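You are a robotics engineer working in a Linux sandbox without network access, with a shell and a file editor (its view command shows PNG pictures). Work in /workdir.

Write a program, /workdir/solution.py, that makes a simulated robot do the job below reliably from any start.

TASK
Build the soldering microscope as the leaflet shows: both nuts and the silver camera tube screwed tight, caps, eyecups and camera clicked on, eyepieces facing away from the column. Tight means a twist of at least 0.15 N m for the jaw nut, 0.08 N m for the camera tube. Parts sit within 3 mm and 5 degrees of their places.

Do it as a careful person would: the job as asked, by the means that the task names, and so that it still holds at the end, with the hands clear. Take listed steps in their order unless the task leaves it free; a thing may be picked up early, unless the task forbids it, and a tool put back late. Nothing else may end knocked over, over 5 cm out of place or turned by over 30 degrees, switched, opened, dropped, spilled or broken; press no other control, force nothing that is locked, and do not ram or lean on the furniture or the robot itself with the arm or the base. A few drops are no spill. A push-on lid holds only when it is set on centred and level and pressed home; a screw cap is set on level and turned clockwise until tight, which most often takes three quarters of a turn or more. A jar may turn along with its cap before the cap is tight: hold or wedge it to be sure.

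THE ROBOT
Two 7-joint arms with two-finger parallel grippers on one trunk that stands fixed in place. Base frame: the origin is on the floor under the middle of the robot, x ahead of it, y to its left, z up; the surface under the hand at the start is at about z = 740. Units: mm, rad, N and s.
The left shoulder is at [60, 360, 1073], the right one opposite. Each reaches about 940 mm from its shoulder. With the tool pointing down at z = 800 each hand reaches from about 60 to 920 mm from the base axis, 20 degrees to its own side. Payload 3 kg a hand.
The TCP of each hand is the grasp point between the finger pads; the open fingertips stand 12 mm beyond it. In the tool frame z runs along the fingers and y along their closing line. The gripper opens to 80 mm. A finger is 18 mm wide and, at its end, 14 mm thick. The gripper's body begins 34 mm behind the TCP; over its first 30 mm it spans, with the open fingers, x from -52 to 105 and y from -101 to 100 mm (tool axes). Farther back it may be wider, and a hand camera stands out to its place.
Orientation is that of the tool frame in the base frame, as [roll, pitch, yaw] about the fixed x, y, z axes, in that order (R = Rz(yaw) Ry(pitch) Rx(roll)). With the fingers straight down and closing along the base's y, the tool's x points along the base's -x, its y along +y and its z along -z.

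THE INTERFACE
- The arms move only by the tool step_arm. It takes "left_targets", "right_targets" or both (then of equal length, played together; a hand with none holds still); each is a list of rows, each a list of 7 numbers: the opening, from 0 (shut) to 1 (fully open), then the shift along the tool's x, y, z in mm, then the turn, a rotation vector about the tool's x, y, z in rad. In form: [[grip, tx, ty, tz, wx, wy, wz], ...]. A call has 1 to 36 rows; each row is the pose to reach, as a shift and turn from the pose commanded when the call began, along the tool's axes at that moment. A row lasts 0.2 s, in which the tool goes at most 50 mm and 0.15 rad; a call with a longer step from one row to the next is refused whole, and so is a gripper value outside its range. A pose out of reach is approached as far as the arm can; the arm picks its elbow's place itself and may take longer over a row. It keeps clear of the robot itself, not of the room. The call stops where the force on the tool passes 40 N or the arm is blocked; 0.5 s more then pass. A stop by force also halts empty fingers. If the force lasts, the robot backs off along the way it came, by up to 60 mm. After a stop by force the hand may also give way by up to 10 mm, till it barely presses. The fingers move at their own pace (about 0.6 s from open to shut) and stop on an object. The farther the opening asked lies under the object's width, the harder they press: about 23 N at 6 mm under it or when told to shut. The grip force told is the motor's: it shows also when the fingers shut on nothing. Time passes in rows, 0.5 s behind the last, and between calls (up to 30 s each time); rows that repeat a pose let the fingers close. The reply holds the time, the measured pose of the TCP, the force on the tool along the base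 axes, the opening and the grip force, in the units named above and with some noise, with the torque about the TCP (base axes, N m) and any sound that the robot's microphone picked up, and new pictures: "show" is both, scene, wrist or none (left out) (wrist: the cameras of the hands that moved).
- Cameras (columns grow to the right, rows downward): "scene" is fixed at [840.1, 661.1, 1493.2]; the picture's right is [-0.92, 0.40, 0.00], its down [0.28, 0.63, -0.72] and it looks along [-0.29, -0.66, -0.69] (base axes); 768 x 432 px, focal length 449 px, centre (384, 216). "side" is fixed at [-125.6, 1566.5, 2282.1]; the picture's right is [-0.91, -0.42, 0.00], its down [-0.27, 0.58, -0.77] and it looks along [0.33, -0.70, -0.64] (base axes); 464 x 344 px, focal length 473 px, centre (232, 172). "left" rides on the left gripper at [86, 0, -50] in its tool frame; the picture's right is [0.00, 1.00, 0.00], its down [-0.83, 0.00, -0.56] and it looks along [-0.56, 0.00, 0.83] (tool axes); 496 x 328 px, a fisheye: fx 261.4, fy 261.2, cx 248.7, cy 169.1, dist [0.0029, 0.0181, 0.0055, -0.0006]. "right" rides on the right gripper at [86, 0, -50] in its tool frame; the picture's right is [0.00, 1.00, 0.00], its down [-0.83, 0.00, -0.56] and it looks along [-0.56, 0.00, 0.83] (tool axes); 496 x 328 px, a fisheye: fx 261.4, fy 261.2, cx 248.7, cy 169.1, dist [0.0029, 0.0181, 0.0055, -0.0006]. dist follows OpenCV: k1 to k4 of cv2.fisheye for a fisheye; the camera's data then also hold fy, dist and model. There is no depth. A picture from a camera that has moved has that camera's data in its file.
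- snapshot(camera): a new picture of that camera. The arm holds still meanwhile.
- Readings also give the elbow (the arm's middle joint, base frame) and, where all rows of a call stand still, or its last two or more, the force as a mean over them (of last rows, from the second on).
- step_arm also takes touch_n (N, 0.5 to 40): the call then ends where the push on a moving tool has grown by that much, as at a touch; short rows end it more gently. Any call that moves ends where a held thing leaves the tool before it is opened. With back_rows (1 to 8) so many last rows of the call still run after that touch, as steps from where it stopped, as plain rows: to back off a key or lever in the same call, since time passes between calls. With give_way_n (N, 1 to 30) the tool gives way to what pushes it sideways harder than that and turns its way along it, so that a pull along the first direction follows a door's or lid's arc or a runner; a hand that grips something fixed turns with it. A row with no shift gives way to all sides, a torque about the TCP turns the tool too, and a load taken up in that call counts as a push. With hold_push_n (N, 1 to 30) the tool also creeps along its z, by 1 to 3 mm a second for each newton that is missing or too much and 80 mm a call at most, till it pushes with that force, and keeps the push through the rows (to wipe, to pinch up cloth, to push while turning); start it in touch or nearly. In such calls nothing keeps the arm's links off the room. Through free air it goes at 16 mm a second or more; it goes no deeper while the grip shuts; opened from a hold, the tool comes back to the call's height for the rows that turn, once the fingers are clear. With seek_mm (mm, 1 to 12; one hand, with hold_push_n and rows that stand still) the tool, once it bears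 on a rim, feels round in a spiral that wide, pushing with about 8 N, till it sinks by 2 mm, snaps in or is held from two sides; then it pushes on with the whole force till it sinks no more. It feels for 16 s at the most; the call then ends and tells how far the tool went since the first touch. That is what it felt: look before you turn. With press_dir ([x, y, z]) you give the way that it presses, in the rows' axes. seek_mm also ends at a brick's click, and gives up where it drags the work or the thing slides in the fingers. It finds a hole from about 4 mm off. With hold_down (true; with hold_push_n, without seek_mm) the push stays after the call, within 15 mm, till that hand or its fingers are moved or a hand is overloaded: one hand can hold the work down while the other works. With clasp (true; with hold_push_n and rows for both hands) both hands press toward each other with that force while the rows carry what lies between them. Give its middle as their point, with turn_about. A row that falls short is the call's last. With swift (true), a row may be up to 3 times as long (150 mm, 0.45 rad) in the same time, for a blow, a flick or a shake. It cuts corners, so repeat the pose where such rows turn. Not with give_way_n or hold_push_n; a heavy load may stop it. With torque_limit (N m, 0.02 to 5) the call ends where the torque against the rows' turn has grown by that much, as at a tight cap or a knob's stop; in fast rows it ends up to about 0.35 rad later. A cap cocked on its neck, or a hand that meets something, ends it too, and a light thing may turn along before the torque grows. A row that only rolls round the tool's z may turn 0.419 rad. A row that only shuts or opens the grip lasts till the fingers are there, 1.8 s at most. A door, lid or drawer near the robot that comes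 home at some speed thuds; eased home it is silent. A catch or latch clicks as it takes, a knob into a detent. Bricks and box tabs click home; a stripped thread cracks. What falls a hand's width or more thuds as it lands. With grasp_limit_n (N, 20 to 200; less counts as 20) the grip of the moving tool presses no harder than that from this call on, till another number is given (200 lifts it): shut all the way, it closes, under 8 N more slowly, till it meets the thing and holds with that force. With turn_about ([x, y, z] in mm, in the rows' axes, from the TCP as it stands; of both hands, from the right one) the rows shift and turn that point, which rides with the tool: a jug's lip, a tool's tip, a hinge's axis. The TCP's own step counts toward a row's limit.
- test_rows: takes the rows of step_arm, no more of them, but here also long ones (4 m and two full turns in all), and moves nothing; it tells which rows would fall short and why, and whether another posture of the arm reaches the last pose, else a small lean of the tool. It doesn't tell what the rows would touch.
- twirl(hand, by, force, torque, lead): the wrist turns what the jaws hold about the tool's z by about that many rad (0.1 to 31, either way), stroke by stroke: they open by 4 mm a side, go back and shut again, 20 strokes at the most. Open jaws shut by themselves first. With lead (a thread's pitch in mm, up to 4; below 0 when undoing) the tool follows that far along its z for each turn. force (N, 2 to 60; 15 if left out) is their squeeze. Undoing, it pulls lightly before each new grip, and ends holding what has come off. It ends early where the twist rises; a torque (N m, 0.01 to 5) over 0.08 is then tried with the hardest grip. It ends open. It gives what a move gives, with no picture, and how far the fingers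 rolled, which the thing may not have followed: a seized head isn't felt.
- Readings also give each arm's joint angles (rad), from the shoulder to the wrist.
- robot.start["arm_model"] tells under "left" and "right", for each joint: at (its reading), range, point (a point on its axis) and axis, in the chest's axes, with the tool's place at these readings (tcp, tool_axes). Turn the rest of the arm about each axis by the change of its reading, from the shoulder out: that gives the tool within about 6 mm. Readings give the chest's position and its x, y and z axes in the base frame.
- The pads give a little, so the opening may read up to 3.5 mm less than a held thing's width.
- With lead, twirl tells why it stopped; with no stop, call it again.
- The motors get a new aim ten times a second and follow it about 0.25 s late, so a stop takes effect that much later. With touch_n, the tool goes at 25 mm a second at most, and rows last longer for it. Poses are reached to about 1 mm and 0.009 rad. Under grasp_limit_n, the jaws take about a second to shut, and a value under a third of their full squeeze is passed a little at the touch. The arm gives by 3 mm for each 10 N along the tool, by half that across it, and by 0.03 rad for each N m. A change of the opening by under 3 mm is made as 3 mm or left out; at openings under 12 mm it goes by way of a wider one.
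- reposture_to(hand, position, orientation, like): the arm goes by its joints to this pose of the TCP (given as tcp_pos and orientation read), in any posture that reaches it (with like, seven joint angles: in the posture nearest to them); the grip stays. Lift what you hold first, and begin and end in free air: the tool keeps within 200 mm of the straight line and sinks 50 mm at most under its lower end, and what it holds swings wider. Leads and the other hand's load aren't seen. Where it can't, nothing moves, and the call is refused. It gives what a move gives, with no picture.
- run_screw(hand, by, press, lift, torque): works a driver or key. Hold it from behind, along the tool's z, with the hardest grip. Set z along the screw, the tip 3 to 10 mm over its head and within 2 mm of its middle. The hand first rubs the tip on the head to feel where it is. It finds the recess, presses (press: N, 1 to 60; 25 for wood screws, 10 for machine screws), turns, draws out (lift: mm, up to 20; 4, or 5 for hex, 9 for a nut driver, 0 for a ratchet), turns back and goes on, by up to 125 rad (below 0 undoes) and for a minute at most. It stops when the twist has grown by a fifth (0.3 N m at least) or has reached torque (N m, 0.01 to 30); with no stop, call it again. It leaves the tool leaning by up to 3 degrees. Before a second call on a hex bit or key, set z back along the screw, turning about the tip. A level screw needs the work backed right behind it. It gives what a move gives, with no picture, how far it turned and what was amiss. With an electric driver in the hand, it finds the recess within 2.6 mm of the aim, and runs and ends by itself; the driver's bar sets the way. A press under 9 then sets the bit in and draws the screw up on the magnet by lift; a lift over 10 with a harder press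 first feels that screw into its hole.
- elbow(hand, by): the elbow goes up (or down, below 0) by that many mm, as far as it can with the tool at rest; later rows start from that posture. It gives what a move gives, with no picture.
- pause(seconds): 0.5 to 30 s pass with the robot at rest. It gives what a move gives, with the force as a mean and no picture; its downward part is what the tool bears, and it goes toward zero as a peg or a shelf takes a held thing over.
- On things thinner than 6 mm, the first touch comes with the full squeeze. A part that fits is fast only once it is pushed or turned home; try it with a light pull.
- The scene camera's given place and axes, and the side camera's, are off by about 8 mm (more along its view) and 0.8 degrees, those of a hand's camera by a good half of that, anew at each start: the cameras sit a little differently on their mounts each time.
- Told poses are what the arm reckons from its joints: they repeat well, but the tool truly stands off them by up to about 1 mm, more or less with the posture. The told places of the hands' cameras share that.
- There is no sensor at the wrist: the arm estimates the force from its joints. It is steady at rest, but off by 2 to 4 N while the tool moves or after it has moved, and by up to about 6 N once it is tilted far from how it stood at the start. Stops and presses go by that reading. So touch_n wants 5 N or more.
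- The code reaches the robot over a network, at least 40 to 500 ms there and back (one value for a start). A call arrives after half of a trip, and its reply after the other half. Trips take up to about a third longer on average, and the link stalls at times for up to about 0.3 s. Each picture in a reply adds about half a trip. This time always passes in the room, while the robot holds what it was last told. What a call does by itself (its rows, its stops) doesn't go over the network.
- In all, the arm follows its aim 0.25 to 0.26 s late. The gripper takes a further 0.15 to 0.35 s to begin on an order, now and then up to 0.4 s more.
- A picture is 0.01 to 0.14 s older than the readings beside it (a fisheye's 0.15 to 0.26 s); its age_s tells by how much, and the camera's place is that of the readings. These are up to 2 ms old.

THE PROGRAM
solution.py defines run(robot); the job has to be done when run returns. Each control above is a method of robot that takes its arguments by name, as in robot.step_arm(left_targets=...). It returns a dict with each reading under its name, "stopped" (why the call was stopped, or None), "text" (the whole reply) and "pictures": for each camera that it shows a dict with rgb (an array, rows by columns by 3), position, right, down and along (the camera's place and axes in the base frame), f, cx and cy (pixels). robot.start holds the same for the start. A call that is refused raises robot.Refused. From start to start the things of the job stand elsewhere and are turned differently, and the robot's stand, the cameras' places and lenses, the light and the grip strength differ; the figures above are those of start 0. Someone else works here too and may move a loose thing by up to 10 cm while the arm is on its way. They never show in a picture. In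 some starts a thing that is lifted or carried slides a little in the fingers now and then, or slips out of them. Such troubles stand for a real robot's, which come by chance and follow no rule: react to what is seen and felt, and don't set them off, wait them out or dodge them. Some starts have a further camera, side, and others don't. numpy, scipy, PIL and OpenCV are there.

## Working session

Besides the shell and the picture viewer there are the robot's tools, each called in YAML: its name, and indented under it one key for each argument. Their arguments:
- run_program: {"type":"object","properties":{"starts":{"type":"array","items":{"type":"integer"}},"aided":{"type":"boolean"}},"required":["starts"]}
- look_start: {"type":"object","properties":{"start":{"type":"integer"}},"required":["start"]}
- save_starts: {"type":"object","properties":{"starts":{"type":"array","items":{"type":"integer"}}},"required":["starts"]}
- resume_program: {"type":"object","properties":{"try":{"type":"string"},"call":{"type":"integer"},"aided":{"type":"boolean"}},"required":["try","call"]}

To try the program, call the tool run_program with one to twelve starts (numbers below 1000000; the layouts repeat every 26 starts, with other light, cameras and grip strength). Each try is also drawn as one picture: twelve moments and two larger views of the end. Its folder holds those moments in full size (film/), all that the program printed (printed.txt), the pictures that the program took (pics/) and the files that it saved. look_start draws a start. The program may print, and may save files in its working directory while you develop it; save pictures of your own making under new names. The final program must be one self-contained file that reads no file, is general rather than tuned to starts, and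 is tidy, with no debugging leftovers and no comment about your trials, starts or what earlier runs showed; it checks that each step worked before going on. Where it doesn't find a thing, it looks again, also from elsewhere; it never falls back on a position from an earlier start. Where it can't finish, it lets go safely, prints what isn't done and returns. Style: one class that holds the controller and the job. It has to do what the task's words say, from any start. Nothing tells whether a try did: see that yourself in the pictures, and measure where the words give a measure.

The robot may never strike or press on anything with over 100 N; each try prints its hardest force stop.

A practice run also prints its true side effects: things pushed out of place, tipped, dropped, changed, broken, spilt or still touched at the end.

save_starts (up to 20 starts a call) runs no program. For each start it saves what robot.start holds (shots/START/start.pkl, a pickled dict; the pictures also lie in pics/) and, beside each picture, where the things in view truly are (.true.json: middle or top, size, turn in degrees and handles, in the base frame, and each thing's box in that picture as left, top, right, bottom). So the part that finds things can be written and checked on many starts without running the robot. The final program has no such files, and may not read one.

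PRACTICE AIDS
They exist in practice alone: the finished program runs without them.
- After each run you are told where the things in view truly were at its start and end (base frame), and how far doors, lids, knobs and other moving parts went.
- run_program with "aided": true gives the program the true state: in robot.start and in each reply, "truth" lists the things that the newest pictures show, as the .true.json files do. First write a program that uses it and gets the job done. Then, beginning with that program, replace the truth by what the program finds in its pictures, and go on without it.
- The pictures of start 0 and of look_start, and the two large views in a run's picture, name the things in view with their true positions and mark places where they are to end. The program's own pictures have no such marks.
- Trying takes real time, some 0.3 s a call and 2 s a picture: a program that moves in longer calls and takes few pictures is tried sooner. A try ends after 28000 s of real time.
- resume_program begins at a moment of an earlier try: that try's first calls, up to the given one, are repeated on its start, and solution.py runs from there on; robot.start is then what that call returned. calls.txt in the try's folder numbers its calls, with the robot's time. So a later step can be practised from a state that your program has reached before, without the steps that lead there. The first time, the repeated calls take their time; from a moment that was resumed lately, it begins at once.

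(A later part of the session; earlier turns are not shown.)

```bash
cd /workdir; cat dev/c7_search.py dev/c8_plan.py dev/j1_core.py
```

```text
# ---------------------------------------------------------------- searching the bench

# The share of a shape's edges that has to show: to be worth a closer look, to count as seen where
# it is expected, and to count as found.
HINT, FAINT, CLEAR = 0.17, 0.25, 0.38

SEARCH_ORDER = (("column", "head", "arm", "holder", "board"),
                ("sleeve", "eyepiece", "ring", "camera", "lens", "cup", "cap", "nut"), ("jaw", "tube"))


def bench_grid(bounds, cell):
    x, y = np.meshgrid(np.arange(*bounds[:2], cell), np.arange(*bounds[2:], cell), indexing="ij")
    return np.stack([x, y, np.full(x.shape, TABLE_Z)], -1).astype(np.float32)


def search_image(view):
    """The picture's logarithm, with a fourth layer that is 1 where the hand is not in the way."""
    if not hasattr(view, "layers"):
        rows, columns = view.image.shape[:2]
        pixels = np.stack(np.meshgrid(np.arange(2, columns, 4), np.arange(2, rows, 4)), -1)
        free = cast(view.blockers, view.T[:3, 3], pixel_rays(view, pixels.reshape(-1, 2)))[1] < 0
        free = ndimage.binary_erosion(free.reshape(pixels.shape[:2]), iterations=3, border_value=1)
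        view.layers = np.dstack([cv2.GaussianBlur(np.log(view.image + 25), (0, 0), 0.9),
                                 cv2.resize(free.astype(np.float32), (columns, rows))])
    return view.layers


def edge_map(views, grid):
    """Over a level grid, the edges that the views agree on: complex numbers at twice their angle."""
    total, count = np.zeros(grid.shape[:2], np.complex64), np.zeros(grid.shape[:2], np.float32)
    for view in views:
        near = np.linalg.norm(grid[..., :2] - view.T[:2, 3], axis=-1) < 1.3 * (view.T[2, 3] - TABLE_Z)
        if near.any():
            part = np.ix_(near.any(1), near.any(0))
            pixels = project(view, grid[part])
            flat = sample(search_image(view), pixels)
            seen = near[part] & in_picture(view, pixels, 5) & (flat[..., 3] > 0.9)
            slope = cv2.Sobel(flat, -1, 0, 1)[..., :3] + 1j * cv2.Sobel(flat, -1, 1, 0)[..., :3]
            total[part] += seen * (slope ** 2).sum(-1) / ((abs(slope) ** 2).sum(-1) + 0.35)
            count[part] += seen
    return total / (count + 0.7)


def outline(shape):
    """The level edges that a shape on the bench shows from all round: points, angles and weights."""
    found = []
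    for bearing in np.arange(0.3, 2 * PI, PI / 3):
        camera = pose(0, 0, TABLE_Z, bearing, -0.5) @ pose(z=470, roll=PI)
        blank = {"rgb": np.zeros((500, 500, 3)), "f": 330, "cx": 250, "cy": 250}
        found.append(visible_edges(make_view(blank, camera), placed(shape, pose(z=TABLE_Z)), BENCH, 2.0))
    points, tangents, trust = (np.concatenate([getattr(e, name) for e in found])
                               for name in ("points", "tangents", "trust"))
    heights = np.round((points[:, 2] - TABLE_Z) / 4).astype(int).clip(0)
    trust = trust * (abs(tangents[:, 2]) < 0.6) * (heights < 55)
    shares = np.bincount(heights, trust) / trust.sum()
    keep = (trust > 0) & np.isin(heights, np.argsort(-shares)[:6]) & (shares[heights] > 0.03)
    normals = np.arctan2(tangents[:, 1], tangents[:, 0]) + PI / 2
    return points[keep, :2], 4 * heights[keep], normals[keep], trust[keep] / trust[keep].sum()


def likely_poses(shape, turns, views, bounds, maps, count, scene, floor=0):
    """The free places on a floor that high over the bench where the edges look most like the shape's."""
    points, heights, normals, weights = outline(shape)
    heights = heights + floor
    middle = (points.min(0) + points.max(0)) / 2
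    radius = np.linalg.norm(points - middle, axis=1).max()
    cell = 2.5 if radius < 50 else 5.0
    grid, half = bench_grid(bounds, cell), int(radius / cell) + 2
    for height in set(heights):
        if (height, cell) not in maps:
            maps[height, cell] = edge_map(views, grid + np.float32([0, 0, height]))
    steps = int(np.ceil(2 * PI / turns * radius / (1.6 * cell))) if turns else 1
    best, best_yaw = np.zeros(grid.shape[:2]), np.zeros(grid.shape[:2])
    for yaw in np.arange(steps) * 2 * PI / max(turns, 1) / steps:
        cells = np.round((points - middle) @ pose(yaw=yaw)[:2, :2].T / cell).astype(int) + half
        score = 0
        for height in set(heights):
            kernel, level = np.zeros((2 * half + 1,) * 2, np.complex64), heights == height
            np.add.at(kernel, tuple(cells[level].T), weights[level] * np.exp(2j * (normals[level] + yaw)))
            for part in (np.real, np.imag):
                score = score + cv2.filter2D(part(maps[height, cell]), -1, part(kernel),
                                             borderType=cv2.BORDER_CONSTANT)
        best_yaw[score > best], best = yaw, np.maximum(best, score)
    grid = grid + floor * UP
    best *= (distances(scene, grid + 8 * UP) > 6) & (distances(scene, grid - 5 * UP) < 0)
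    peaks = np.argwhere((best == ndimage.maximum_filter(best, int(radius / cell) + 3)) & (best > 0.08))
    peaks = sorted(map(tuple, peaks), key=lambda peak: -best[peak])[:count]
    return [pose(*grid[peak], best_yaw[peak]) @ pose(*-middle) for peak in peaks if best[peak] > 0.35 * best.max()]


def best_views(views, point, count):
    """The views that have a point nearest and in sight."""
    def remoteness(view):
        pixel = project(view, point)[None]
        hidden = not in_picture(view, pixel[0], 10) or sample(search_image(view), pixel)[0, 3] < 0.5
        return np.linalg.norm(point - view.T[:3, 3]) + 1000 * hidden
    return sorted(views, key=remoteness)[:count]


def bench_corner(views):
    """The pose of the bench's near right corner, from the two long straight edges that meet there."""
    grid = bench_grid((120, 1000, -850, 500), 2.5)
    edges = edge_map(views, grid)
    lines = []
    for yaw in np.arange(-10, 10.1, 0.5) * DEG:
        spot = np.round(apply(pose(yaw=-yaw), grid)[..., :2] / 2.5).astype(int) + 600
        along = np.real(edges * np.exp(-2j * yaw))
        near = np.bincount(spot[..., 0].ravel(), (along * (grid[..., 0] < 600)).ravel())
        ahead = (spot[..., 0] > near.argmax()) & (grid[..., 1] < -440)
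        right = np.bincount(spot[..., 1].ravel(), (-along * ahead).ravel())
        near, right = (ndimage.gaussian_filter1d(sums, 1.0) for sums in (near, right))
        lines.append((near.max() + right.max(), yaw, near.argmax(), right.argmax()))
    _, yaw, x, y = max(lines)
    return pose(yaw=yaw) @ pose(2.5 * (x - 600), 2.5 * (y - 600), TABLE_Z)


# ---------------------------------------------------------------- postures

def posture_costs(arm, Q):
    """How awkward postures are: near a joint's stop, stretched, or with the elbow out or down."""
    points, axes, _ = arm_links(arm, Q)
    room = np.minimum(Q - arm.limits[:, 0], arm.limits[:, 1] - Q)
    return (12 * (np.maximum(0.45 - room, 0) ** 2).sum(1) + 6 * np.maximum(1.15 - Q[:, 3], 0) ** 2
            + 2 * axes[:, 3, 2] ** 2 + 0.05 * (Q[:, [2, 4]] ** 2).sum(1)
            + 3 * (points[:, 3, 2] < points[:, 4, 2] - 150))


def link_clearance(arm, Q, scene):
    """The least gap between the links and the scene or the arm's own pedestal, and the tool poses."""
    centres, tools = arm_balls(arm, Q)
    gaps = (distances(scene, centres) - BALL_RADII).min(1)
    own = (distances(arm.pedestal, centres[:, 5:]) - BALL_RADII[5:]).min(1)
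    return np.minimum(gaps, own + 15), tools


def carried_clearance(points, tools, scene):
    """The least gap between the scene and points that ride with the tool, for each tool pose."""
    return distances(scene, points @ tools[:, :3, :3].transpose(0, 2, 1) + tools[:, None, :3, 3]).min(1)


def straight_legs(arm, start, end):
    """Postures that split a joint move so that the tool keeps near a straight line on each leg."""
    share = np.linspace(0, 1, 9)[:, None]
    path = arm_links(arm, start + share * (end - start))[2][:, :3, 3]
    bulge = np.linalg.norm(path - path[0] - share * (path[-1] - path[0]), axis=1).max()
    if bulge < 130 and path[:, 2].min() > min(path[0, 2], path[-1, 2]) - 30:
        return [end]
    middle = (start + end) / 2
    return straight_legs(arm, start, middle) + straight_legs(arm, middle, end)


def shortest_way(lengths):
    """The nodes from the first to the second of a graph (0 is no link), or none."""
    before = csgraph.dijkstra(lengths, indices=1, return_predecessors=True)[1]
    way = [0] if before[0] >= 0 else []
    while way and way[-1] != 1:
        way.append(int(before[way[-1]]))
    return way


def aimed_tool(mount, eye, bearing, slant):
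    """The tool pose that has its camera at the eye, looking along a bearing at a slant from below."""
    camera = pose(*eye, bearing) @ pose(pitch=-slant) @ pose(yaw=PI / 2, roll=PI)
    return camera @ inverse(mount)


def opening_for(grip):
    return min(grip.width + 2 * JAW_PLAY, FULLY_OPEN)


def lifts_clear(thing, way, scene):
    points = surface_points(solids_of(thing), 10)
    return all(distances(scene, points + share * way).min() > 5 for share in (0.2, 0.5, 1))


def parking_pose(arm):
    return pose(330, 20 + 390 * arm.side, 1300) @ TOOL_DOWN


# Places of a hand camera over the left half of the bench: x, y, bearing and slant in degrees.
OVERVIEW = [(330, 330, 0, 15), (330, 90, 0, 15), (480, 60, -30, 5), (470, 200, -80, 12),
            (660, 90, 15, 28), (640, 330, 0, 28), (640, 260, 85, 15), (430, 290, 45, 18)]

# Bearings and slants in degrees from which the left camera sees the base to be calibrated.
CALIBRATION = [(-90, 35), (-20, 10), (-20, 48), (60, 35)]

HOVER = 70.0    # How far over a grasp or a seat's mouth the hand looks first.
SLANTED_LIFT = np.array([-30.0, 0.0, 60.0])    # For a part at the end of an arm's reach.
JAW_PLAY = 5.0    # The gap between each open finger and the part.
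SQUEEZE = 14.0    # How far under a part's width the fingers are told to shut.
PAD_GIVE = 0.06    # By how many mm the pads give for each newton.
GIVE = 0.3    # By how many mm the arm gives for each newton.
MOST_AWKWARD = 9.0    # The highest cost of a grasp that is still used.


# ---------------------------------------------------------------- the controller and the job

class MicroscopeBuilder:
    """Drives the two arms and builds the microscope. A step that goes wrong raises RuntimeError."""

    def __init__(self, robot):
        self.robot = robot
        self.now, self.sounds = dict(robot.start), []
        self.arms, self.aim, self.opening, self.mount = {}, {}, {}, {}
        for hand in HANDS:
            arm = read_arm(robot.start["arm_model"][hand], robot.start["chest position"])
            arm.pedestal = solid("unknown", 90, 600, 1170, pose(*arm.point[0][:2]))
            arm.side = np.sign(arm.point[0][1])
            self.arms[hand] = arm
            self.aim[hand] = self.tool(hand)
            self.opening[hand] = FULLY_OPEN
            self.mount[hand] = inverse(self.tool(hand)) @ camera_pose(robot.start["pictures"][hand])
        self.held, self.stance = dict.fromkeys(HANDS), dict.fromkeys(HANDS)
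        self.things, self.built, self.hints, self.lost = [], {}, {kind: [] for kind in KIT}, set()
        self.room, self.bounds = UNSEEN_ROOM, None
        self.chance = np.random.default_rng(0)

    # ------------------------------------------------------------ readings and plain moves

    def call(self, control, **options):
        try:
            reply = getattr(self.robot, control)(**options)
        except self.robot.Refused as refusal:
            raise RuntimeError(f"{control} was refused: {refusal}") from refusal
        self.now.update(reply)
        self.sounds += [line for line in reply["text"].splitlines() if line.startswith("heard")]
        return reply

    def tool(self, hand):
        return pose(*self.now[hand + "_tcp_pos"], *self.now[hand + "_orientation"][::-1])

    def joints(self, hand):
        return np.array(self.now[hand + "_joint angles"], float)

    def glide(self, hand, goal=None, opening=None, step=40.0, rest=0, **options):
        """Sets the fingers, then moves the tool straight by so many mm a row. Tells whether it got there.

        Only a move that feels its way may stop short.
        """
        goal = self.aim[hand] if goal is None else goal
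        wait = opening is not None
        if wait:
            self.opening[hand] = float(np.clip(opening, 0, FULLY_OPEN))
        while True:
            way = to_twist(inverse(self.aim[hand]) @ goal)
            turn = 0.06 if "torque_limit" in options else 0.41 if abs(way[:5]).max() < 1e-6 else 0.12
            count = max(1, int(np.ceil(max(np.linalg.norm(way[:3]) / step, np.linalg.norm(way[3:]) / turn))))
            shares = np.minimum(np.arange(1 - wait, count + rest + 1) / count, 1)
            rows = [[self.opening[hand] / FULLY_OPEN, *(way * share).tolist()] for share in shares[:36]]
            reply = self.call("step_arm", **{hand + "_targets": rows}, **options)
            self.aim[hand] = rigid(self.aim[hand] @ from_twist(rows[-1][1:]))
            short = reply["stopped"] or "out of reach" in reply["text"]
            if short or "hold_push_n" in options:
                self.aim[hand] = self.tool(hand)
            if "left the tool" in reply["text"]:
                self.check_hold(hand)
            elif short and not options.keys() & {"touch_n", "hold_push_n", "torque_limit"}:
                raise RuntimeError(f"the {hand} hand stopped short: {reply['stopped'] or 'out of reach'}")
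            elif short or len(shares) <= 36:
                return not short
            wait = False

    def look(self, hand, goal=None):
        """Moves there and takes a picture with that hand's camera."""
        self.glide(hand, goal, rest=2, show="wrist")
        picture = self.now["pictures"].get(hand) or self.call("snapshot", camera=hand)["pictures"][hand]
        tool = self.tool(hand)
        view = make_view(picture, tool @ self.mount[hand], hand,
                         placed(hand_solids(self.now[hand + "_grip_width"]), tool))
        view.tool = tool
        return view

    # ------------------------------------------------------------ moves through the room

    def scene(self, *without):
        """The solids of the room and of all things that are not in a hand."""
        skip = [*without, *self.held.values()]
        return join(self.room, *[solids_of(t) for t in self.things if not any(t is s for s in skip)])

    def obstacles(self, hand):
        """The scene, the other arm, and the space in which parts that are missing may stand."""
        other = HANDS[hand == "left"]
        centres = arm_balls(self.arms[other], self.joints(other))[0][0]
        return join(self.scene(), self.arms[other].pedestal, solid("unknown", 115, -110, 15, self.tool(other)),
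                    *[solid("unknown", 0.9 * r, -r, r, pose(*c)) for c, r in zip(centres, BALL_RADII)],
                    *[layer(tops(ready_shape(kind)).max()) for kind in GRIPS if self.missing(kind)])

    def riding_points(self, hand):
        """Points on the hand and on what it holds, in the tool frame."""
        points = list(hand_points(self.now[hand + "_grip_width"]))
        if self.held[hand]:
            points.append(apply(self.held[hand].in_hand, surface_points(SHAPES[self.held[hand].kind], 14)))
        return np.vstack(points)

    def posture(self, hand, T, scene, near=None, pull=0.03):
        """The cost and the joint angles of the best posture at a tool pose."""
        arm = self.arms[hand]
        Q = arm_postures(arm, T)
        if not len(Q):
            return np.inf, None
        near = self.joints(hand) if near is None else near
        costs = posture_costs(arm, Q) + pull * ((Q - near) ** 2).sum(1)
        best = np.argsort(costs)[:60]
        gaps = link_clearance(arm, Q[best], scene)[0]
        costs = np.where(gaps > 5, costs[best] + (np.maximum(55 - gaps, 0) / 30) ** 2, np.inf)
        return costs.min(), Q[best[costs.argmin()]]

    def lifted_postures(self, hand, q, scene):
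        """Postures like this one, with the tool higher up and drawn in."""
        arm = self.arms[hand]
        T, found = arm_links(arm, q)[2][0], []
        inward = np.r_[unit(arm.point[0][:2] - T[:2, 3]), 0]
        for height in (900, 990, 1080, 1170, 1260):
            for draw in (0, 50, 120) if height > T[2, 3] + 30 else ():
                cost, lifted = self.posture(hand, shifted(T, inward * draw + UP * (height - T[2, 3])), scene, q, 1.0)
                if cost < 5:
                    found.append(lifted)
                    break
        return found

    def stray_postures(self, hand, start, goal, scene, count):
        """Postures somewhere between two others, with the tool at chance places over the bench."""
        arm, found = self.arms[hand], []
        for share in self.chance.random(count):
            near = start + share * (goal - start)
            T = pose(yaw=self.chance.normal(0, 0.4)) @ arm_links(arm, near)[2][0]
            T[:3, 3] = self.chance.uniform((250, -400, 950), (700, 400, 1330))
            cost, q = self.posture(hand, T, scene, near, 0.3)
            if cost < 6:
                found.append(q)
        return found

    def nearby_postures(self, hand, q, scene, count):
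        """Postures like this one, with the tool at chance places round about."""
        T = arm_links(self.arms[hand], q)[2][0]
        shifts = np.c_[self.chance.normal(0, 70, (count, 2)), self.chance.uniform(0, 150, count)]
        found = [self.posture(hand, shifted(T, shift), scene, q, 1.0) for shift in shifts]
        return [near for cost, near in found if cost < 6]

    def route(self, hand, goal):
        """Postures by which the arm gets to the goal posture, clear of everything."""
        arm, points, start = self.arms[hand], self.riding_points(hand), self.joints(hand)
        scene = self.obstacles(hand)

        def gaps(Q):
            links, tools = link_clearance(arm, Q, scene)
            return np.minimum(links, carried_clearance(points, tools, join(scene, arm.pedestal))), tools[:, :3, 3]

        def clear(a, b):
            along, path = gaps(np.linspace(a, b, 3 + int(abs(b - a).max() / 0.05)))
            wanted = np.minimum(*[along[end] - 3 + 0.25 * np.linalg.norm(path - path[end], axis=1) for end in (0, -1)])
            return (along >= np.minimum(wanted, 28)).all()

        if clear(start, goal):
            return [goal]
        nodes, tried = [start, goal], {(0, 1): False}
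        more = self.lifted_postures(hand, start, scene) + self.lifted_postures(hand, goal, scene)
        for _ in range(6):
            nodes += [q for q in more if gaps(q)[0][0] > 18]
            lengths = np.linalg.norm(np.array(nodes)[:, None] - nodes, axis=2) + 0.3
            while True:
                for (i, j), is_clear in tried.items():
                    if not is_clear:
                        lengths[i, j] = lengths[j, i] = 0
                way = shortest_way(lengths)
                untried = [leg for leg in map(tuple, map(sorted, zip(way, way[1:]))) if leg not in tried]
                if not untried:
                    break
                tried[untried[0]] = clear(*[nodes[k] for k in untried[0]])
            if way:
                return [nodes[k] for k in way[1:]]
            more = (self.stray_postures(hand, start, goal, scene, 16)
                    + self.nearby_postures(hand, start, scene, 8) + self.nearby_postures(hand, goal, scene, 8))
        raise RuntimeError(f"no clear way for the {hand} arm")

    def swing(self, hand, q, T, splits=3):
        """Moves an arm by its joints. With a load a long move may be refused, and is then halved."""
        angles = Rotation.from_matrix(T[:3, :3]).as_euler("xyz")
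        try:
            reply = self.call("reposture_to", hand=hand, position=T[:3, 3].tolist(),
                              orientation=angles.tolist(), like=q.tolist())
        except RuntimeError:
            if not splits:
                return self.glide(hand, T)
            middle = (self.joints(hand) + q) / 2
            self.swing(hand, middle, arm_links(self.arms[hand], middle)[2][0], splits - 1)
            return self.swing(hand, q, T, splits - 1)
        self.aim[hand] = self.tool(hand) if reply["stopped"] else T
        if reply["stopped"]:
            raise RuntimeError(f"the {hand} arm was stopped: {reply['stopped']}")

    def travel(self, hand, T, q=None):
        """Takes the tool to a pose in free air, round whatever is in the way."""
        arm = self.arms[hand]
        if q is None:
            cost, q = self.posture(hand, T, self.obstacles(hand))
            if cost == np.inf:
                raise RuntimeError(f"the {hand} arm cannot reach there")
        for via in self.route(hand, q):
            self.stance[hand] = None
            for leg in straight_legs(arm, self.joints(hand), via):
                self.swing(hand, leg, T if leg is q else arm_links(arm, leg)[2][0])

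    def park(self, hand):
        T = parking_pose(self.arms[hand])
        if np.linalg.norm(self.tool(hand)[:3, 3] - T[:3, 3]) > 20:
            self.travel(hand, T)

    def make_way(self, hand):
        self.park(HANDS[hand == "left"])

    def reach_for(self, stance):
        """Takes a hand to where its straight way to a grasp begins."""
        hand = stance.hand
        self.make_way(hand)
        self.travel(hand, stance.high, stance.q)
        self.stance[hand] = stance
        if not self.held[hand]:
            self.opening[hand] = opening_for(stance.grip)

    def back_off(self, hand):
        """Draws a hand back along that straight way."""
        stance = self.stance[hand]
        way = unit(stance.way)
        left = (stance.high[:3, 3] - self.aim[hand][:3, 3]) @ way
        if left > 20:
            self.glide(hand, shifted(self.aim[hand], 15 * way), step=5)
        if left > 3:
            self.glide(hand, shifted(self.aim[hand], (stance.high[:3, 3] - self.aim[hand][:3, 3]) @ way * way))
```

```bash
cd /workdir; cat dev/j2_see.py dev/j3_plan.py
```

```text
    # ------------------------------------------------------------ finding things

    def look_from(self, hand, point, bearing, slant, distance):
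        """A picture of a point from the nearest clear place in that direction, if there is one."""
        self.make_way(hand)
        scene, points = self.obstacles(hand), self.riding_points(hand)
        back = -apply(pose(yaw=bearing, pitch=-slant), [0, 0, -1.0])
        for further in range(0, 240, 30):
            T = aimed_tool(self.mount[hand], point + back * (distance + further), bearing, slant)
            if carried_clearance(points, T[None], join(scene, self.arms[hand].pedestal))[0] > 30:
                cost, q = self.posture(hand, T, scene)
                if cost < 2.5:
                    self.travel(hand, T, q)
                    return [self.look(hand)]
        return []

    def overview(self, stray=0.0):
        """Pictures from high up that cover the bench, from places that stray so far from the usual."""
        views = []
        for hand in HANDS:
            side = self.arms[hand].side
            for x, y, bearing, slant in OVERVIEW:
                eye = np.r_[[x, y * side] + self.chance.uniform(-stray, stray, 2), 1130]
                views += self.look_from(hand, eye, bearing * side * DEG, slant * DEG, 0)
        return views

    def look_about(self, point):
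        """Close pictures of a place from several sides."""
        views = []
        for hand in sorted(HANDS, key=lambda hand: np.linalg.norm(self.arms[hand].point[0] - point)):
            ahead = np.arctan2(*(point - self.arms[hand].point[0])[1::-1])
            for turn, slant in ((-1.1, 0.5), (0, 0.15), (0, 0.7), (1.1, 0.5)) if len(views) < 3 else ():
                views += self.look_from(hand, point, ahead + turn, slant, 200)
        return views

    def calibrate(self, base, views):
        """Corrects each camera's mount, and the views, by how the base plate looks in them."""
        item = guess(SHAPES["base"], base.T, level_doubt(6, 0.04, 0.7))
        errors = fine_fit([item], views, self.scene(base), (5, 3, 1.5, 0.9), calibrate=True)
        base.T = item.T
        for hand in HANDS:
            self.mount[hand] = self.mount[hand] @ from_twist(errors[hand])
        for view in views:
            view.T = view.tool @ self.mount[view.hand]

    def missing(self, kind):
        return KIT[kind].count - sum(thing.kind == kind for thing in self.things)

    def add(self, kind, T):
        """A thing has a support once it is built on. One that only sits there has a way to be lifted,
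        and one that has fallen a direction that points down."""
        thing = SimpleNamespace(kind=kind, T=T, found_at=T[:3, 3], support=None, lift=None, fast=False, down=None)
        self.things.append(thing)
        return thing

    def forget(self, thing, place):
        """Takes a thing for missing, and notes where to look for it: at that place and where it lay."""
        self.things = [other for other in self.things if other is not thing]
        self.hints[thing.kind] = [np.r_[spot[:2], TABLE_Z] for spot in (place, thing.found_at)]
        self.lost.add(thing.kind)

    def racks(self, kind):
        return [thing for thing in self.things if thing.kind == KIT[kind].rack]

    def find_base(self, views):
        """The base is found before the cameras are calibrated, so each trial fit calibrates them."""
        trials = []
        for T in likely_poses(SHAPES["base"], 1, views, self.bounds, {}, 3, self.room):
            for yaw in (0, PI):
                trials.append(guess(SHAPES["base"], T @ pose(yaw=yaw), level_doubt(6, 0.04, 0.7)))
                fine_fit(trials[-1:], best_views(views, T[:3, 3], 8), BENCH, (4, 2, 1), calibrate=True)
        best = max(trials, key=lambda item: item.support, default=None)
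        if best is None or best.support < FAINT:
            raise RuntimeError("the base is not found")
        return self.add("base", best.T)

    def candidates(self, kind, way, views, bounds, maps, count, floor=0):
        """Fits of a part that lies in a way at the likeliest places, each with the support for a
        pose that looks alike."""
        scene = self.scene(*self.racks(kind)) if way.rack else self.scene()
        doubt = level_doubt(4, 0.1 if way.turns else 1e-4, *((1.5, 0.04) if way.down else ()))
        doubt = [4, 15, 0.5, 1e-4, 0.02, 0.02] if kind == "leaflet" else doubt
        for T in likely_poses(way.shape, way.turns, views, bounds, maps, count, scene, floor):
            near = best_views(views, T[:3, 3] + 10 * UP, 6)
            poses = [T @ pose(yaw=2 * PI * k / way.alike) for k in range(max(1, way.alike // max(way.turns, 1)))]
            *rivals, best = sorted((fit(way.shape, turned, doubt, near, scene, turned) for turned in poses),
                                   key=lambda item: item.support)
            best.kind, best.way, best.down, best.views = kind, way, way.down, near
            best.rank, best.rival = best.support, rivals[-1].support if rivals else 0.0
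            yield best

    def lost_candidates(self, kind, views, bounds, maps):
        """Fits of a part that may have fallen over, off its rack, onto the base or against something."""
        items, scene = [], self.scene(*self.racks(kind))
        for down, floor in product([None, *FALLS[kind][0]], (0, PLATE_TOP)):
            items += self.candidates(kind, lie(kind, down), views, bounds, maps, 2 if floor else 4, floor)
        for item in items:
            halves = [placed(SHAPES[kind], item.way.rest), SHAPES[item.way.rack]] if item.way.rack else []
            for half, other in zip(halves, halves[::-1]):
                if fit(half, item.T, level_doubt(1, 0.02), item.views, join(scene, placed(other, item.T))).support < FAINT:
                    item.support = 0.0
        for item in sorted(items, key=lambda item: evidence(item) * credit(item, item.views, scene))[-3:]:
            if HINT < item.support < 0.55 and not item.way.rack:
                leaning = leaning_fit(item, item.views, self.scene())
                if evidence(leaning) > 1.2 * evidence(item):
                    item.T, item.support, item.seen, item.down = leaning.T, leaning.support, leaning.seen, item.down or FOOT
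        for item in items:
            item.support *= credit(item, item.views, scene)
            item.rank, item.rival = item.support * item.seen ** 0.25 * (0.92 if item.down else 1), 1.0
        return items

    def find(self, kinds, views, place=None):
        """Adds the missing things of these kinds that the views show clearly on the bench, all over
        it or round a place, and notes where others may lie."""
        bounds, maps, items, hints = np.array(self.bounds), {}, [], {kind: [] for kind in kinds}
        if place is not None:
            bounds = np.clip(np.repeat(place[:2], 2) + [-160, 160, -160, 160], bounds[[0, 0, 2, 2]], bounds[[1, 1, 3, 3]])
        for kind in filter(self.missing, kinds):
            items += (self.lost_candidates(kind, views, bounds, maps) if kind in self.lost
                      else self.candidates(kind, lie(kind), views, bounds, maps, 4 + 3 * KIT[kind].count))
        for item in sorted(items, key=lambda item: -item.rank):
            kind, spot = item.kind, np.r_[item.T[:2, 3], TABLE_Z]
            others = [thing for thing in self.things if thing.kind != item.way.rack]
            points = apply(item.T, surface_points(item.shape[item.shape["drawn"]], 10))
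            solids = join(*[solids_of(thing) for thing in others if thing.kind != "leaflet" or kind not in self.lost])
            if (not self.missing(kind) or distances(solids, points).min() < (-7 if item.down else -4)
                    or kind in self.lost and distances(solids, points.mean(0)) < 0):
                continue
            close = place is not None and np.linalg.norm(spot - place) < 40
            if item.support > CLEAR and (close or kind == "leaflet" or item.rival < 0.85 * item.support):
                if kind in self.lost and hints[kind]:
                    continue
                self.things = others
                self.add(kind, item.T @ item.way.rest).down = item.down
                if item.way.rack:
                    self.add(item.way.rack, item.T)
            elif (item.support > (HINT if place is None else FAINT) and not close
                  and all(np.linalg.norm(spot - hint) > 30 for hint in hints[kind])):
                hints[kind].append(spot)
        for kind in kinds:
            self.hints[kind] = hints[kind][:3] + self.hints[kind]

    def search(self, kind):
        """Looks for the missing parts of a kind: where they may lie, and then all over the bench."""
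        visited = []
        for _ in range(16):
            if not self.missing(kind):
                self.hints[kind] = []
                return
            self.hints[kind] = [hint for hint in self.hints[kind]
                                if all(np.linalg.norm(hint - place) > 25 for place in visited)]
            place = self.hints[kind].pop(0) if self.hints[kind] else None
            visited = [] if place is None else [*visited, place]
            views = self.overview(40) if place is None else self.look_about(place)
            if views:
                self.find([kind], views, place)
        raise LookupError(f"a {kind} is not found")

    def account_for_parts(self):
        for kinds in SEARCH_ORDER:
            for kind in kinds:
                self.search(kind)

    def survey(self):
        """Finds the bench, the base and the parts, and calibrates the hand cameras on the way."""
        views = self.overview(0 if self.bounds is None else 40)
        corner = bench_corner(views)
        x, y = corner[:2, 3]
        self.bounds = (x + 12, x + 650, y + 15, y + 1180)
        self.room, self.things = join(BENCH, placed(SURROUNDINGS, corner)), []
        base = self.built["base"] = self.find_base(views)
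        self.calibrate(base, views)
        self.find(SEARCH_ORDER[0], views)
        self.find(["leaflet"], views)
        for hand in HANDS[::-1]:
            for bearing, slant in CALIBRATION:
                views += self.look_from(hand, apply(base.T, [10, 0, 25]),
                                        bearing * self.arms[hand].side * DEG, slant * DEG, 200)
        self.calibrate(base, views)
        for kinds in SEARCH_ORDER:
            self.find(kinds, views)

    # ------------------------------------------------------------ choosing a grasp

    def stances(self, hand, grip, poses, way, scene, shape=join()):
        """The cheapest of the part's poses for a hand with that grip, which comes and goes by a way.

        The part's shape is given where it may itself be in the way of the open hand.
        """
        body, fingers = hand_points(opening_for(grip))
        best = SimpleNamespace(cost=np.inf)
        for T in poses:
            tool = T @ grip.T
            lowest = min(apply(tool, body)[:, 2].min(), apply(tool, fingers)[:, 2].min())
            if tool[2, 2] > 0.3 or lowest < TABLE_Z or not len(arm_postures(self.arms[hand], tool, 0.1)):
                continue
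            path = np.array([shifted(tool, way * share) for share in (0, 0.07, 0.2, 0.45, 0.7, 1)])
            scene_now = join(scene, self.arms[hand].pedestal, placed(shape, T))
            body_gap = carried_clearance(body, path, scene_now).min()
            finger_gap = carried_clearance(fingers, path[:4], scene_now).min()
            cost = (max(22 - body_gap, 0) ** 2 / 150 + max(5 - finger_gap, 0) ** 2 / 15
                    + 0.75 * angle_between(way, -tool[:3, 2]) ** 2)
            if body_gap < 2.5 or finger_gap < 0.5 or cost > best.cost:
                continue
            low_cost, low = self.posture(hand, tool, scene, pull=0.02)
            if cost + low_cost < best.cost:
                high_cost, high = self.posture(hand, path[-1], scene, low, 1.0)
                cost += max(low_cost, (low_cost + high_cost) / 2)
                if cost < best.cost:
                    best = SimpleNamespace(cost=cost, hand=hand, grip=grip, T=T, way=way, high=path[-1], q=high)
        return best

    def best_stance(self, options, poses, way, scene):
        """The cheapest hand and grip for a part that stays where it is."""
        return min((self.stances(hand, grip, poses, way, scene) for grip in options for hand in HANDS),
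                   key=lambda stance: stance.cost)

    def plan(self, things, goals, way, away=(), most=MOST_AWKWARD, enough=0.0):
        """The cheapest choice of a thing, a hand and a grip to take it to one of the goal poses, or
        one that is cheap enough, if there is one with some other things out of the way."""
        best = SimpleNamespace(cost=most, thing=None)
        for slant, thing in product((None, SLANTED_LIFT), things):
            scene = self.scene(thing, *away)
            lift = slant if slant is not None else HOVER * UP if thing.lift is None else thing.lift
            if slant is not None and (best.thing or thing.lift is not None or not lifts_clear(thing, lift, scene)):
                continue
            shape = SHAPES[thing.kind] if thing.down else join()
            for grip in sorted(grips_for(thing), key=lambda grip: grip.cost + grip.tilt ** 2):
                starts = grasp_poses(thing, grip.skew)
                for hand in HANDS if max(grip.cost + 0.4, enough) < best.cost else ():
                    take = self.stances(hand, grip, starts, lift, scene, shape)
                    if grip.cost + take.cost < best.cost:
                        put = self.stances(hand, grip, goals, way, scene, shape)
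                        cost = grip.cost + take.cost + put.cost
                        if cost < best.cost:
                            best = SimpleNamespace(cost=cost, thing=thing, take=take, put=put)
        return best if best.thing else None

    def roomy_places(self, thing):
        """The places on the bench where a hand has most room, also once the microscope stands."""
        grid = bench_grid((self.bounds[0] + 45, 760, -400, 400), 15).reshape(-1, 3)
        scene = join(self.scene(thing)[1:], *microscope(self.built["base"].T))
        room = np.minimum(distances(scene, grid + 5 * UP) + 65,
                          distances(scene[tops(scene) > TABLE_Z + 36], grid + 36 * UP)).clip(0, 140)
        room -= 0.1 * abs(grid[:, 0] - 560) + 0.03 * np.linalg.norm(grid - thing.T[:3, 3], axis=1)
        for _ in range(5):
            place = grid[room.argmax()]
            room[np.linalg.norm(grid - place, axis=1) < 70] = -1e3
            yield place

    def rests(self, thing, place, down):
        """The part as it might lie at a place, in each turn for which there is room."""
        way, scene = lie(thing.kind, down), self.scene(thing)[1:]
        for yaw in np.arange(0, 2 * PI / way.turns, PI / 4) if way.turns else [0]:
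            there = SimpleNamespace(kind=thing.kind, T=pose(*place, yaw) @ way.rest, lift=None, down=down)
            if distances(scene, surface_points(solids_of(there), 15)).min() > 20:
                yield there

    def plan_aside(self, thing, away=(), goals=None, way=None):
        """A plan that takes a part to a roomy place, and to one from where it can go on to the goals.

        A fallen part is stood up, or else laid so that it can be stood up or go on from there.
        A squat one may be let go at a lean, from which it settles.
        """
        def poses(things, leans):
            return [leaning(thing.kind, T, lean) for there in things for T in grasp_poses(there) for lean in leans]

        def onward(there):
            return (self.plan([there], goals, way, [thing], MOST_AWKWARD, 5) or there.down not in (None, FOOT)
                    and self.plan([there], poses(standing, tips), HOVER * UP, [thing], MOST_AWKWARD, 5))

        upright = [] if thing.kind in ("head", "board") else [FOOT if KIT[thing.kind].rack else None]
        tips = (0, -0.3, 0.3) if thing.down and thing.kind in SQUAT else (0,)
        others = [down for down in FALLS[thing.kind][0] if thing.down and goals and down[2] <= thing.down[2] < 0.9]
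        others = FALLS[thing.kind][0][:1] if thing.down == TOP and goals else others
        for down in upright + others:
            for place in self.roomy_places(thing):
                standing = [there for first in upright for there in self.rests(thing, place, first)]
                rests = [there for there in self.rests(thing, place, down) if goals is None or onward(there)]
                plan = rests and self.plan([thing], poses(rests, tips), HOVER * UP, away, MOST_AWKWARD + 3)
                if plan:
                    return plan

    def loose(self, kind=None):
        return [thing for thing in self.things
                if thing.kind in GRIPS and thing.support is None and kind in (None, thing.kind)]

    def set_aside(self, thing, goals=None, way=None, keep=()):
        """Moves a part to a roomy place, or else the neighbour that is in the way of it."""
        def gap(other):
            return distances(solids_of(other), thing.T[:3, 3])

        keep = [thing, *keep]
        neighbours = sorted((other for other in self.loose() if other.kind not in ("head", "board")
                             and gap(other) < 170 and not any(other is kept for kept in keep)),
                            key=lambda other: (other.kind == "column", gap(other)))
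        plan = self.plan_aside(thing, (), goals, way)
        if plan:
            return self.carry(plan)
        for count, neighbour in enumerate(neighbours, 1):
            away = neighbours[:count]
            if goals and self.plan([thing], goals, way, away) or self.plan_aside(thing, away, goals, way):
                return self.set_aside(neighbour, keep=keep)
        raise RuntimeError(f"no hand can get at the {thing.kind}")

    def cost_by_then(self, thing, step):
        """How awkward a loose part will be to take at its step, if the microscope is near it by then."""
        before = STEPS[:STEPS.index(step)]
        grown = join(*microscope(self.built["base"].T)[:len(before) + 1])
        if KIT[thing.kind].rack or distances(grown, thing.T[:3, 3]) > 220:
            return 0.0
        gone = [other for earlier in before for other in self.loose(earlier.kind)]
        scene, cost = join(self.scene(thing, *gone), grown), np.inf
        for grip, hand in product(GRIPS[thing.kind], HANDS):
            if cost > 3:
                stance = self.stances(hand, grip, grasp_poses(thing, grip.skew), HOVER * UP, scene)
                cost = min(cost, grip.cost + stance.cost)
        return cost

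    def make_room(self):
        """Sets aside the parts that will be hard to take once the microscope has grown."""
        for step in STEPS:
            self.account_for_parts()
            for thing in self.loose(step.kind):
                cost = self.cost_by_then(thing, step)
                plan = cost > 3 and self.plan_aside(thing)
                if plan and plan.cost < cost - 1:
                    self.carry(plan)
```

```bash
cd /workdir; cat dev/j4_hands.py
```

```text
    # ------------------------------------------------------------ close looks

    def with_load(self, view):
        thing = self.held[view.hand]
        if thing is None:
            return view
        return changed_view(view, placed(SHAPES[thing.kind], view.tool @ thing.in_hand))

    def sight(self, things, views, doubt, axes, start=np.eye(4)):
        """Fits things to the views as one body. Its pose is the move that corrects them."""
        return fit(join(*map(solids_of, things)), start, doubt,
                   [self.with_load(view) for view in views], self.scene(*things), axes)

    def sight_head(self, things, views, turns):
        """The best such fit for things on the head, which may have turned by any of these degrees."""
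        axes = self.built["head"].T @ pose(z=80)
        return max((self.sight(things, views, [1.5, 1.5, 0.8, 0.008, 0.008, 0.06], axes,
                               axes @ pose(yaw=turn * DEG) @ inverse(axes)) for turn in turns),
                   key=lambda item: item.support)

    def carried_by(self, root):
        """A thing and all that is built on it."""
        return [root, *[t for thing in self.things if thing.support is root for t in self.carried_by(thing)]]

    def move(self, root, T):
        for thing in self.carried_by(root):
            thing.T = rigid(T @ thing.T)

    def locate(self, thing, views, doubt, axes=None, needed=FAINT):
        """Corrects a thing's pose by close views. Tells whether they show it."""
        item = self.sight([thing], views, doubt, thing.T if axes is None else axes)
        if item.support > needed:
            self.move(thing, item.T)
        return item.support > needed

    def body_of(self, thing):
        """The head, which turns in its seat, if the thing is built on it, and else the base."""
        return thing if thing.kind in ("head", "base") else self.body_of(thing.support)

    def near(self, support, mouth):
        """The things that are fast to a support round a place."""
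        return [thing for thing in self.carried_by(self.body_of(support))
                if distances(solids_of(thing), mouth[:3, 3]) < 40]

    def locate_work(self, support, mouth, views):
        """Corrects the pose of all that is fast to a support by how it looks round a place."""
        body, things = self.body_of(support), self.near(support, mouth)
        if body.kind == "head":
            item = self.sight_head(things, views, (0, -9, 9, -18, 18))
        else:
            lean = 0.008 if "column" in self.built else 0.001
            item = self.sight(things, views, [1.5, 1.5, 0.8, lean, lean, 0.01], mouth)
        if item.support > FAINT:
            self.move(body, item.T)

    def look_round(self, hand, things, mouth):
        """A view from where the tool is, and the two nearby that best fix things round a place."""
        first, scene = self.look(hand), self.obstacles(hand)
        solids, others = join(*map(solids_of, things)), self.scene(*things)
        points, start, q = self.riding_points(hand), self.aim[hand], self.joints(hand)
        across = unit(start[:3, 1] - mouth[:3, 2] * (start[:3, 1] @ mouth[:3, 2]))
        options = []
        for sideways in (-55, -20, 20, 55):
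            for ahead in (-60, -30, 0, 30, 60):
                T = shifted(start, sideways * across + ahead * np.cross(across, mouth[:3, 2]))
                if carried_clearance(points, np.array([T, (T + start) / 2]), scene).min() > 12:
                    view = changed_view(self.with_load(first), join(), T @ inverse(start))
                    options.append((T, information(view, solids, others, mouth)))
        known = np.diag(np.array([2, 2, 1, 0.01, 0.01, 0.01]) ** -2.0)
        known += information(self.with_load(first), solids, others, mouth)
        views, usual = [first], self.posture(hand, start, scene, q, 3.0)[0]
        while options and len(views) < 3:
            best = np.argmin([np.linalg.inv(known + gain)[:2, :2].trace() for _, gain in options])
            T, gain = options.pop(best)
            if self.posture(hand, T, scene, q, 3.0)[0] < usual + 1.5:
                if len(views) > 1 and carried_clearance(points, (T + self.aim[hand])[None] / 2, scene)[0] < 12:
                    self.glide(hand, start)
                views.append(self.look(hand, T))
                known += gain
                options = [option for option in options if np.linalg.norm(option[0] - T) > 38]
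        self.glide(hand, start)
        return views

    def holds(self, hand):
        """Whether the fingers press on something as wide as the part. A rubber cup gives way."""
        def fits():
            gap = self.now[hand + "_grip_width"] - thing.origin.grip.width
            return self.now[hand + "_finger_force"] > 1.5 and (thing.kind == "cup" or -4 < gap < 3)

        thing = self.held[hand]
        if not fits():
            self.call("pause", seconds=1)
        return fits()

    def check_hold(self, hand):
        if self.held[hand] and not self.holds(hand):
            raise RuntimeError(f"the {self.held[hand].kind} is not in the fingers")

    def gauge(self, hand, views):
        """Corrects how the thing sits in the fingers: as before, or slid a little or far.

        Tells whether it has slid. A squeezed cup looks like a round one in a narrowed picture.
        """
        def trial(shift, lean, slide=np.eye(4)):
            doubt = [shift, min(shift, 0.4), shift, min(lean, 0.006), lean, min(lean, 0.006)]
            return fit(SHAPES[thing.kind], tool @ slide @ before, doubt, riding, join(), tool)

        thing, tool, before = self.held[hand], views[-1].tool, self.held[hand].in_hand
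        self.check_hold(hand)
        riding = [changed_view(view, self.scene(), tool @ inverse(view.tool)) for view in views]
        width = self.now[hand + "_grip_width"] + PAD_GIVE * self.now[hand + "_finger_force"]
        for view in riding if thing.kind == "cup" else ():
            view.focal = view.focal * [min(width / thing.origin.grip.width, 0.99), 1]
        reach = np.linalg.norm(apply(before, surface_points(SHAPES[thing.kind], 20)), axis=1).max()
        best = trial(0.3, 0.012) if len(views) > 1 else trial(0.2, min(0.25 / reach, 0.012))
        for item in (trial(2.5, 0.06), trial(6.0, 0.15)):
            if item.support > FAINT and evidence(item) > 1.15 * evidence(best):
                best = item
        if best.support < 0.35:
            item = max((trial(3.0, 0.08, pose(x, 0, z, pitch=lean))
                        for x, z, lean in product((-8, 0, 8), (0, 9, 18), (-0.27, 0, 0.27))), key=evidence)
            if item.support > FAINT and evidence(item) > 1.4 * evidence(best):
                best = item
        if best.support > HINT:
            thing.in_hand = inverse(tool) @ best.T
        slide = to_twist(inverse(before) @ thing.in_hand)
        return np.linalg.norm(slide[:3]) > 1.0 or np.linalg.norm(slide[3:]) > 0.025

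    # ------------------------------------------------------------ taking and putting

    def grasp(self, hand, T, grip):
        """Goes down on a part at that pose and shuts the fingers."""
        goal = T @ grip.T
        self.glide(hand, goal, step=5, touch_n=8)
        if np.linalg.norm(self.tool(hand)[:3, 3] - goal[:3, 3]) > 3:
            raise RuntimeError("the fingers met something")
        self.glide(hand, opening=grip.width - SQUEEZE)

    def pick(self, plan):
        thing, stance = plan.thing, plan.take
        hand, turn = stance.hand, inverse(thing.T) @ stance.T
        upright = KIT[thing.kind].turns == 0 and abs(thing.T[2, 2]) > 0.7
        self.reach_for(stance)
        doubt, views = level_doubt(3, 1e-4 if upright else 0.05, 0.7, 0.03 if thing.down else 1e-4), []
        for height in (stance.way, 25 * unit(stance.way)):
            views.append(self.look(hand, shifted(thing.T @ turn @ stance.grip.T, height)))
            place = thing.T[:3, 3]
            if not self.locate(thing, views[-1:], doubt, pose(*place)):
                self.forget(thing, place)
                raise RuntimeError(f"the {thing.kind} is not where it was")
        if np.linalg.norm(thing.T[:3, 3] - place) < 3:
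            self.locate(thing, views, doubt, pose(*place))
        stance.T = thing.T @ turn
        self.grasp(hand, stance.T, stance.grip)
        thing.origin, thing.in_hand = stance, inverse(self.tool(hand)) @ stance.T
        thing.in_hand[1, 3] = 0
        self.held[hand] = thing
        self.check_hold(hand)
        self.back_off(hand)
        self.gauge(hand, [self.look(hand)])

    def ease_off(self, hand, way):
        """Draws back till the tool no longer pushes along a way."""
        push = max(-way @ self.now[hand + "_wrist_force"], 0)
        self.glide(hand, shifted(self.aim[hand], -way * GIVE * push), step=3, rest=1)
        self.aim[hand] = self.tool(hand)

    def press(self, hand, way, force, **options):
        """Pushes along a way with a force, and eases off again."""
        self.glide(hand, rest=4, hold_push_n=force, press_dir=(way @ self.aim[hand][:3, :3]).tolist(), **options)
        self.ease_off(hand, way)

    def press_home(self, hand, way):
        """Pushes harder and harder till there is a click. Tells whether there was one."""
        start = self.tool(hand)[:3, 3]
        for force in (12, 18, 24, 30):
            if not self.clicked() and (self.tool(hand)[:3, 3] - start) @ way < 8:
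                self.press(hand, way, force)
        return self.clicked()

    def clicked(self):
        return any("snap" in sound or "click" in sound for sound in self.sounds)

    def lower(self, hand, T, depth):
        """Brings the held part straight to a pose, feeling its way closely over the last so many mm."""
        goal, way = T @ inverse(self.held[hand].in_hand), unit(self.stance[hand].way)
        if not self.glide(hand, shifted(goal, way * (depth + 3)), step=5, rest=1, touch_n=10):
            return
        goal = self.aim[hand] @ inverse(self.tool(hand)) @ goal
        legs = [(depth - 8, 1.5, 7), (8, 5, 9)] if depth > 22 else []
        for height, pace, force in [*legs, (-3, 1.5, 7)]:
            if not self.glide(hand, shifted(goal, way * height), step=pace, touch_n=force):
                break

    def line_up(self, hand, T):
        """Brings the held part to a pose, and looks till it has stopped sliding in the fingers."""
        for _ in range(4):
            if not self.gauge(hand, [self.look(hand, T @ inverse(self.held[hand].in_hand))]):
                break

    def release(self, hand, T):
        """Lets go of the part, which is then at that pose, and draws back."""
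        thing, self.held[hand] = self.held[hand], None
        thing.T = T
        self.glide(hand, opening=opening_for(self.stance[hand].grip))
        self.back_off(hand)

    def set_down(self, stance):
        hand, thing = stance.hand, self.held[stance.hand]
        self.reach_for(stance)
        self.line_up(hand, shifted(stance.T, stance.way))
        self.lower(hand, stance.T, 35)
        self.ease_off(hand, -unit(stance.way))
        self.release(hand, stance.T)

    def carry(self, plan):
        """Takes a part to another place on the bench."""
        self.pick(plan)
        self.set_down(plan.put)
        plan.thing.lift = None
        if plan.thing.down or plan.thing.kind == "column":
            self.forget(plan.thing, apply(plan.put.T, SHAPES[plan.thing.kind]["T"][:, :3, 3].mean(0)))

    def insert(self, hand, step, seat, stray):
        """Lines the held part up with its seat, straying so far, and puts it in. Tells whether it went in.

        Where it stops short it may have slid in the fingers. On the rim it then feels for the
        opening, and further in it is set straight and pushed on.
        """
        def mouth():
            return support.T @ seat @ pose(z=step.lead)

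        def offset():
            return inverse(support.T @ seat) @ self.tool(hand) @ thing.in_hand

        def is_in():
            return self.clicked() or offset()[2, 3] - step.thread < np.clip(step.lead / 4, 2.5, 7) + 2 * step.click

        thing, support = self.held[hand], self.built[step.support]
        views = self.look_round(hand, self.near(support, mouth()), mouth())
        self.gauge(hand, views)
        self.locate_work(support, mouth(), views)
        self.locate(support, views, [0.5, 0.5, 0.3, 0.004, 0.004, 0.008 if KIT[support.kind].turns else 1e-4], mouth())
        way, seat = mouth()[:3, 2], seat @ pose(*self.chance.normal(0, stray, 2))
        self.stance[hand].way = way * np.linalg.norm(self.stance[hand].way)
        self.line_up(hand, mouth() @ pose(z=12))
        self.sounds = []
        self.lower(hand, support.T @ seat @ pose(z=step.thread), step.lead - step.thread)
        self.ease_off(hand, -way)
        for force in (8, 12, 18):
            if is_in() or self.gauge(hand, [self.look(hand)]) and is_in():
                break
            height = offset()[2, 3]
            if height > step.lead - 3 and force > 8:
                break
            if height > step.lead - 3:
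                self.press(hand, -way, force, seek_mm=3)
            else:
                straight = support.T @ seat @ pose(*apply(offset(), (step.lead - height) / 2 * UP)[:2], height)
                goal = straight @ inverse(thing.in_hand)
                self.glide(hand, goal, step=1.0, touch_n=force)
                self.glide(hand, shifted(goal, -way * (height - step.thread + 3)), step=3, touch_n=force)
                self.ease_off(hand, -way)
        return is_in() and (not step.click or self.press_home(hand, -way))

    def check_seat(self, hand, thing, support, seat):
        """Looks whether a part that was let go sits on its seat, and notes just how."""
        views = self.look_round(hand, [thing], thing.T)
        self.locate_work(support, thing.T, views)
        thing.T = support.T @ seat
        doubt = [1.5, 1.5, 2, 0.015, 0.015, 0.02 if KIT[thing.kind].turns else 1e-4]
        if not self.locate(thing, views, doubt, needed=HINT):
            self.forget(thing, thing.T[:3, 3])
            raise RuntimeError("it has not stayed in its place")
        off = to_twist(inverse(support.T @ seat) @ thing.T)
        self.note("off", thing.kind, off * [1, 1, 1, 57, 57, 57])
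        if np.linalg.norm(off[:3]) > 3 or np.linalg.norm(off[3:]) > 5 * DEG:
            raise RuntimeError("it does not sit right")
        thing.T = thing.T @ pose(z=-off[2])

    def put(self, plan, step):
        """Puts the held part on its seat. A part that has to click is not let go before it has."""
        thing, support, hand = plan.thing, self.built[step.support], plan.put.hand
        seat = inverse(support.T) @ plan.put.T
        self.reach_for(plan.put)
        for stray in (0, 0, 0.5, 0.7):
            if self.insert(hand, step, seat, stray):
                break
            self.back_off(hand)
        else:
            raise RuntimeError("it does not go on")
        thing.down, thing.lift, seat = None, plan.put.way, step.seat @ pose(z=step.thread)
        self.release(hand, support.T @ seat)
        if not step.click:
            self.check_seat(hand, thing, support, seat)
        thing.support, self.built[step.name] = support, thing
```

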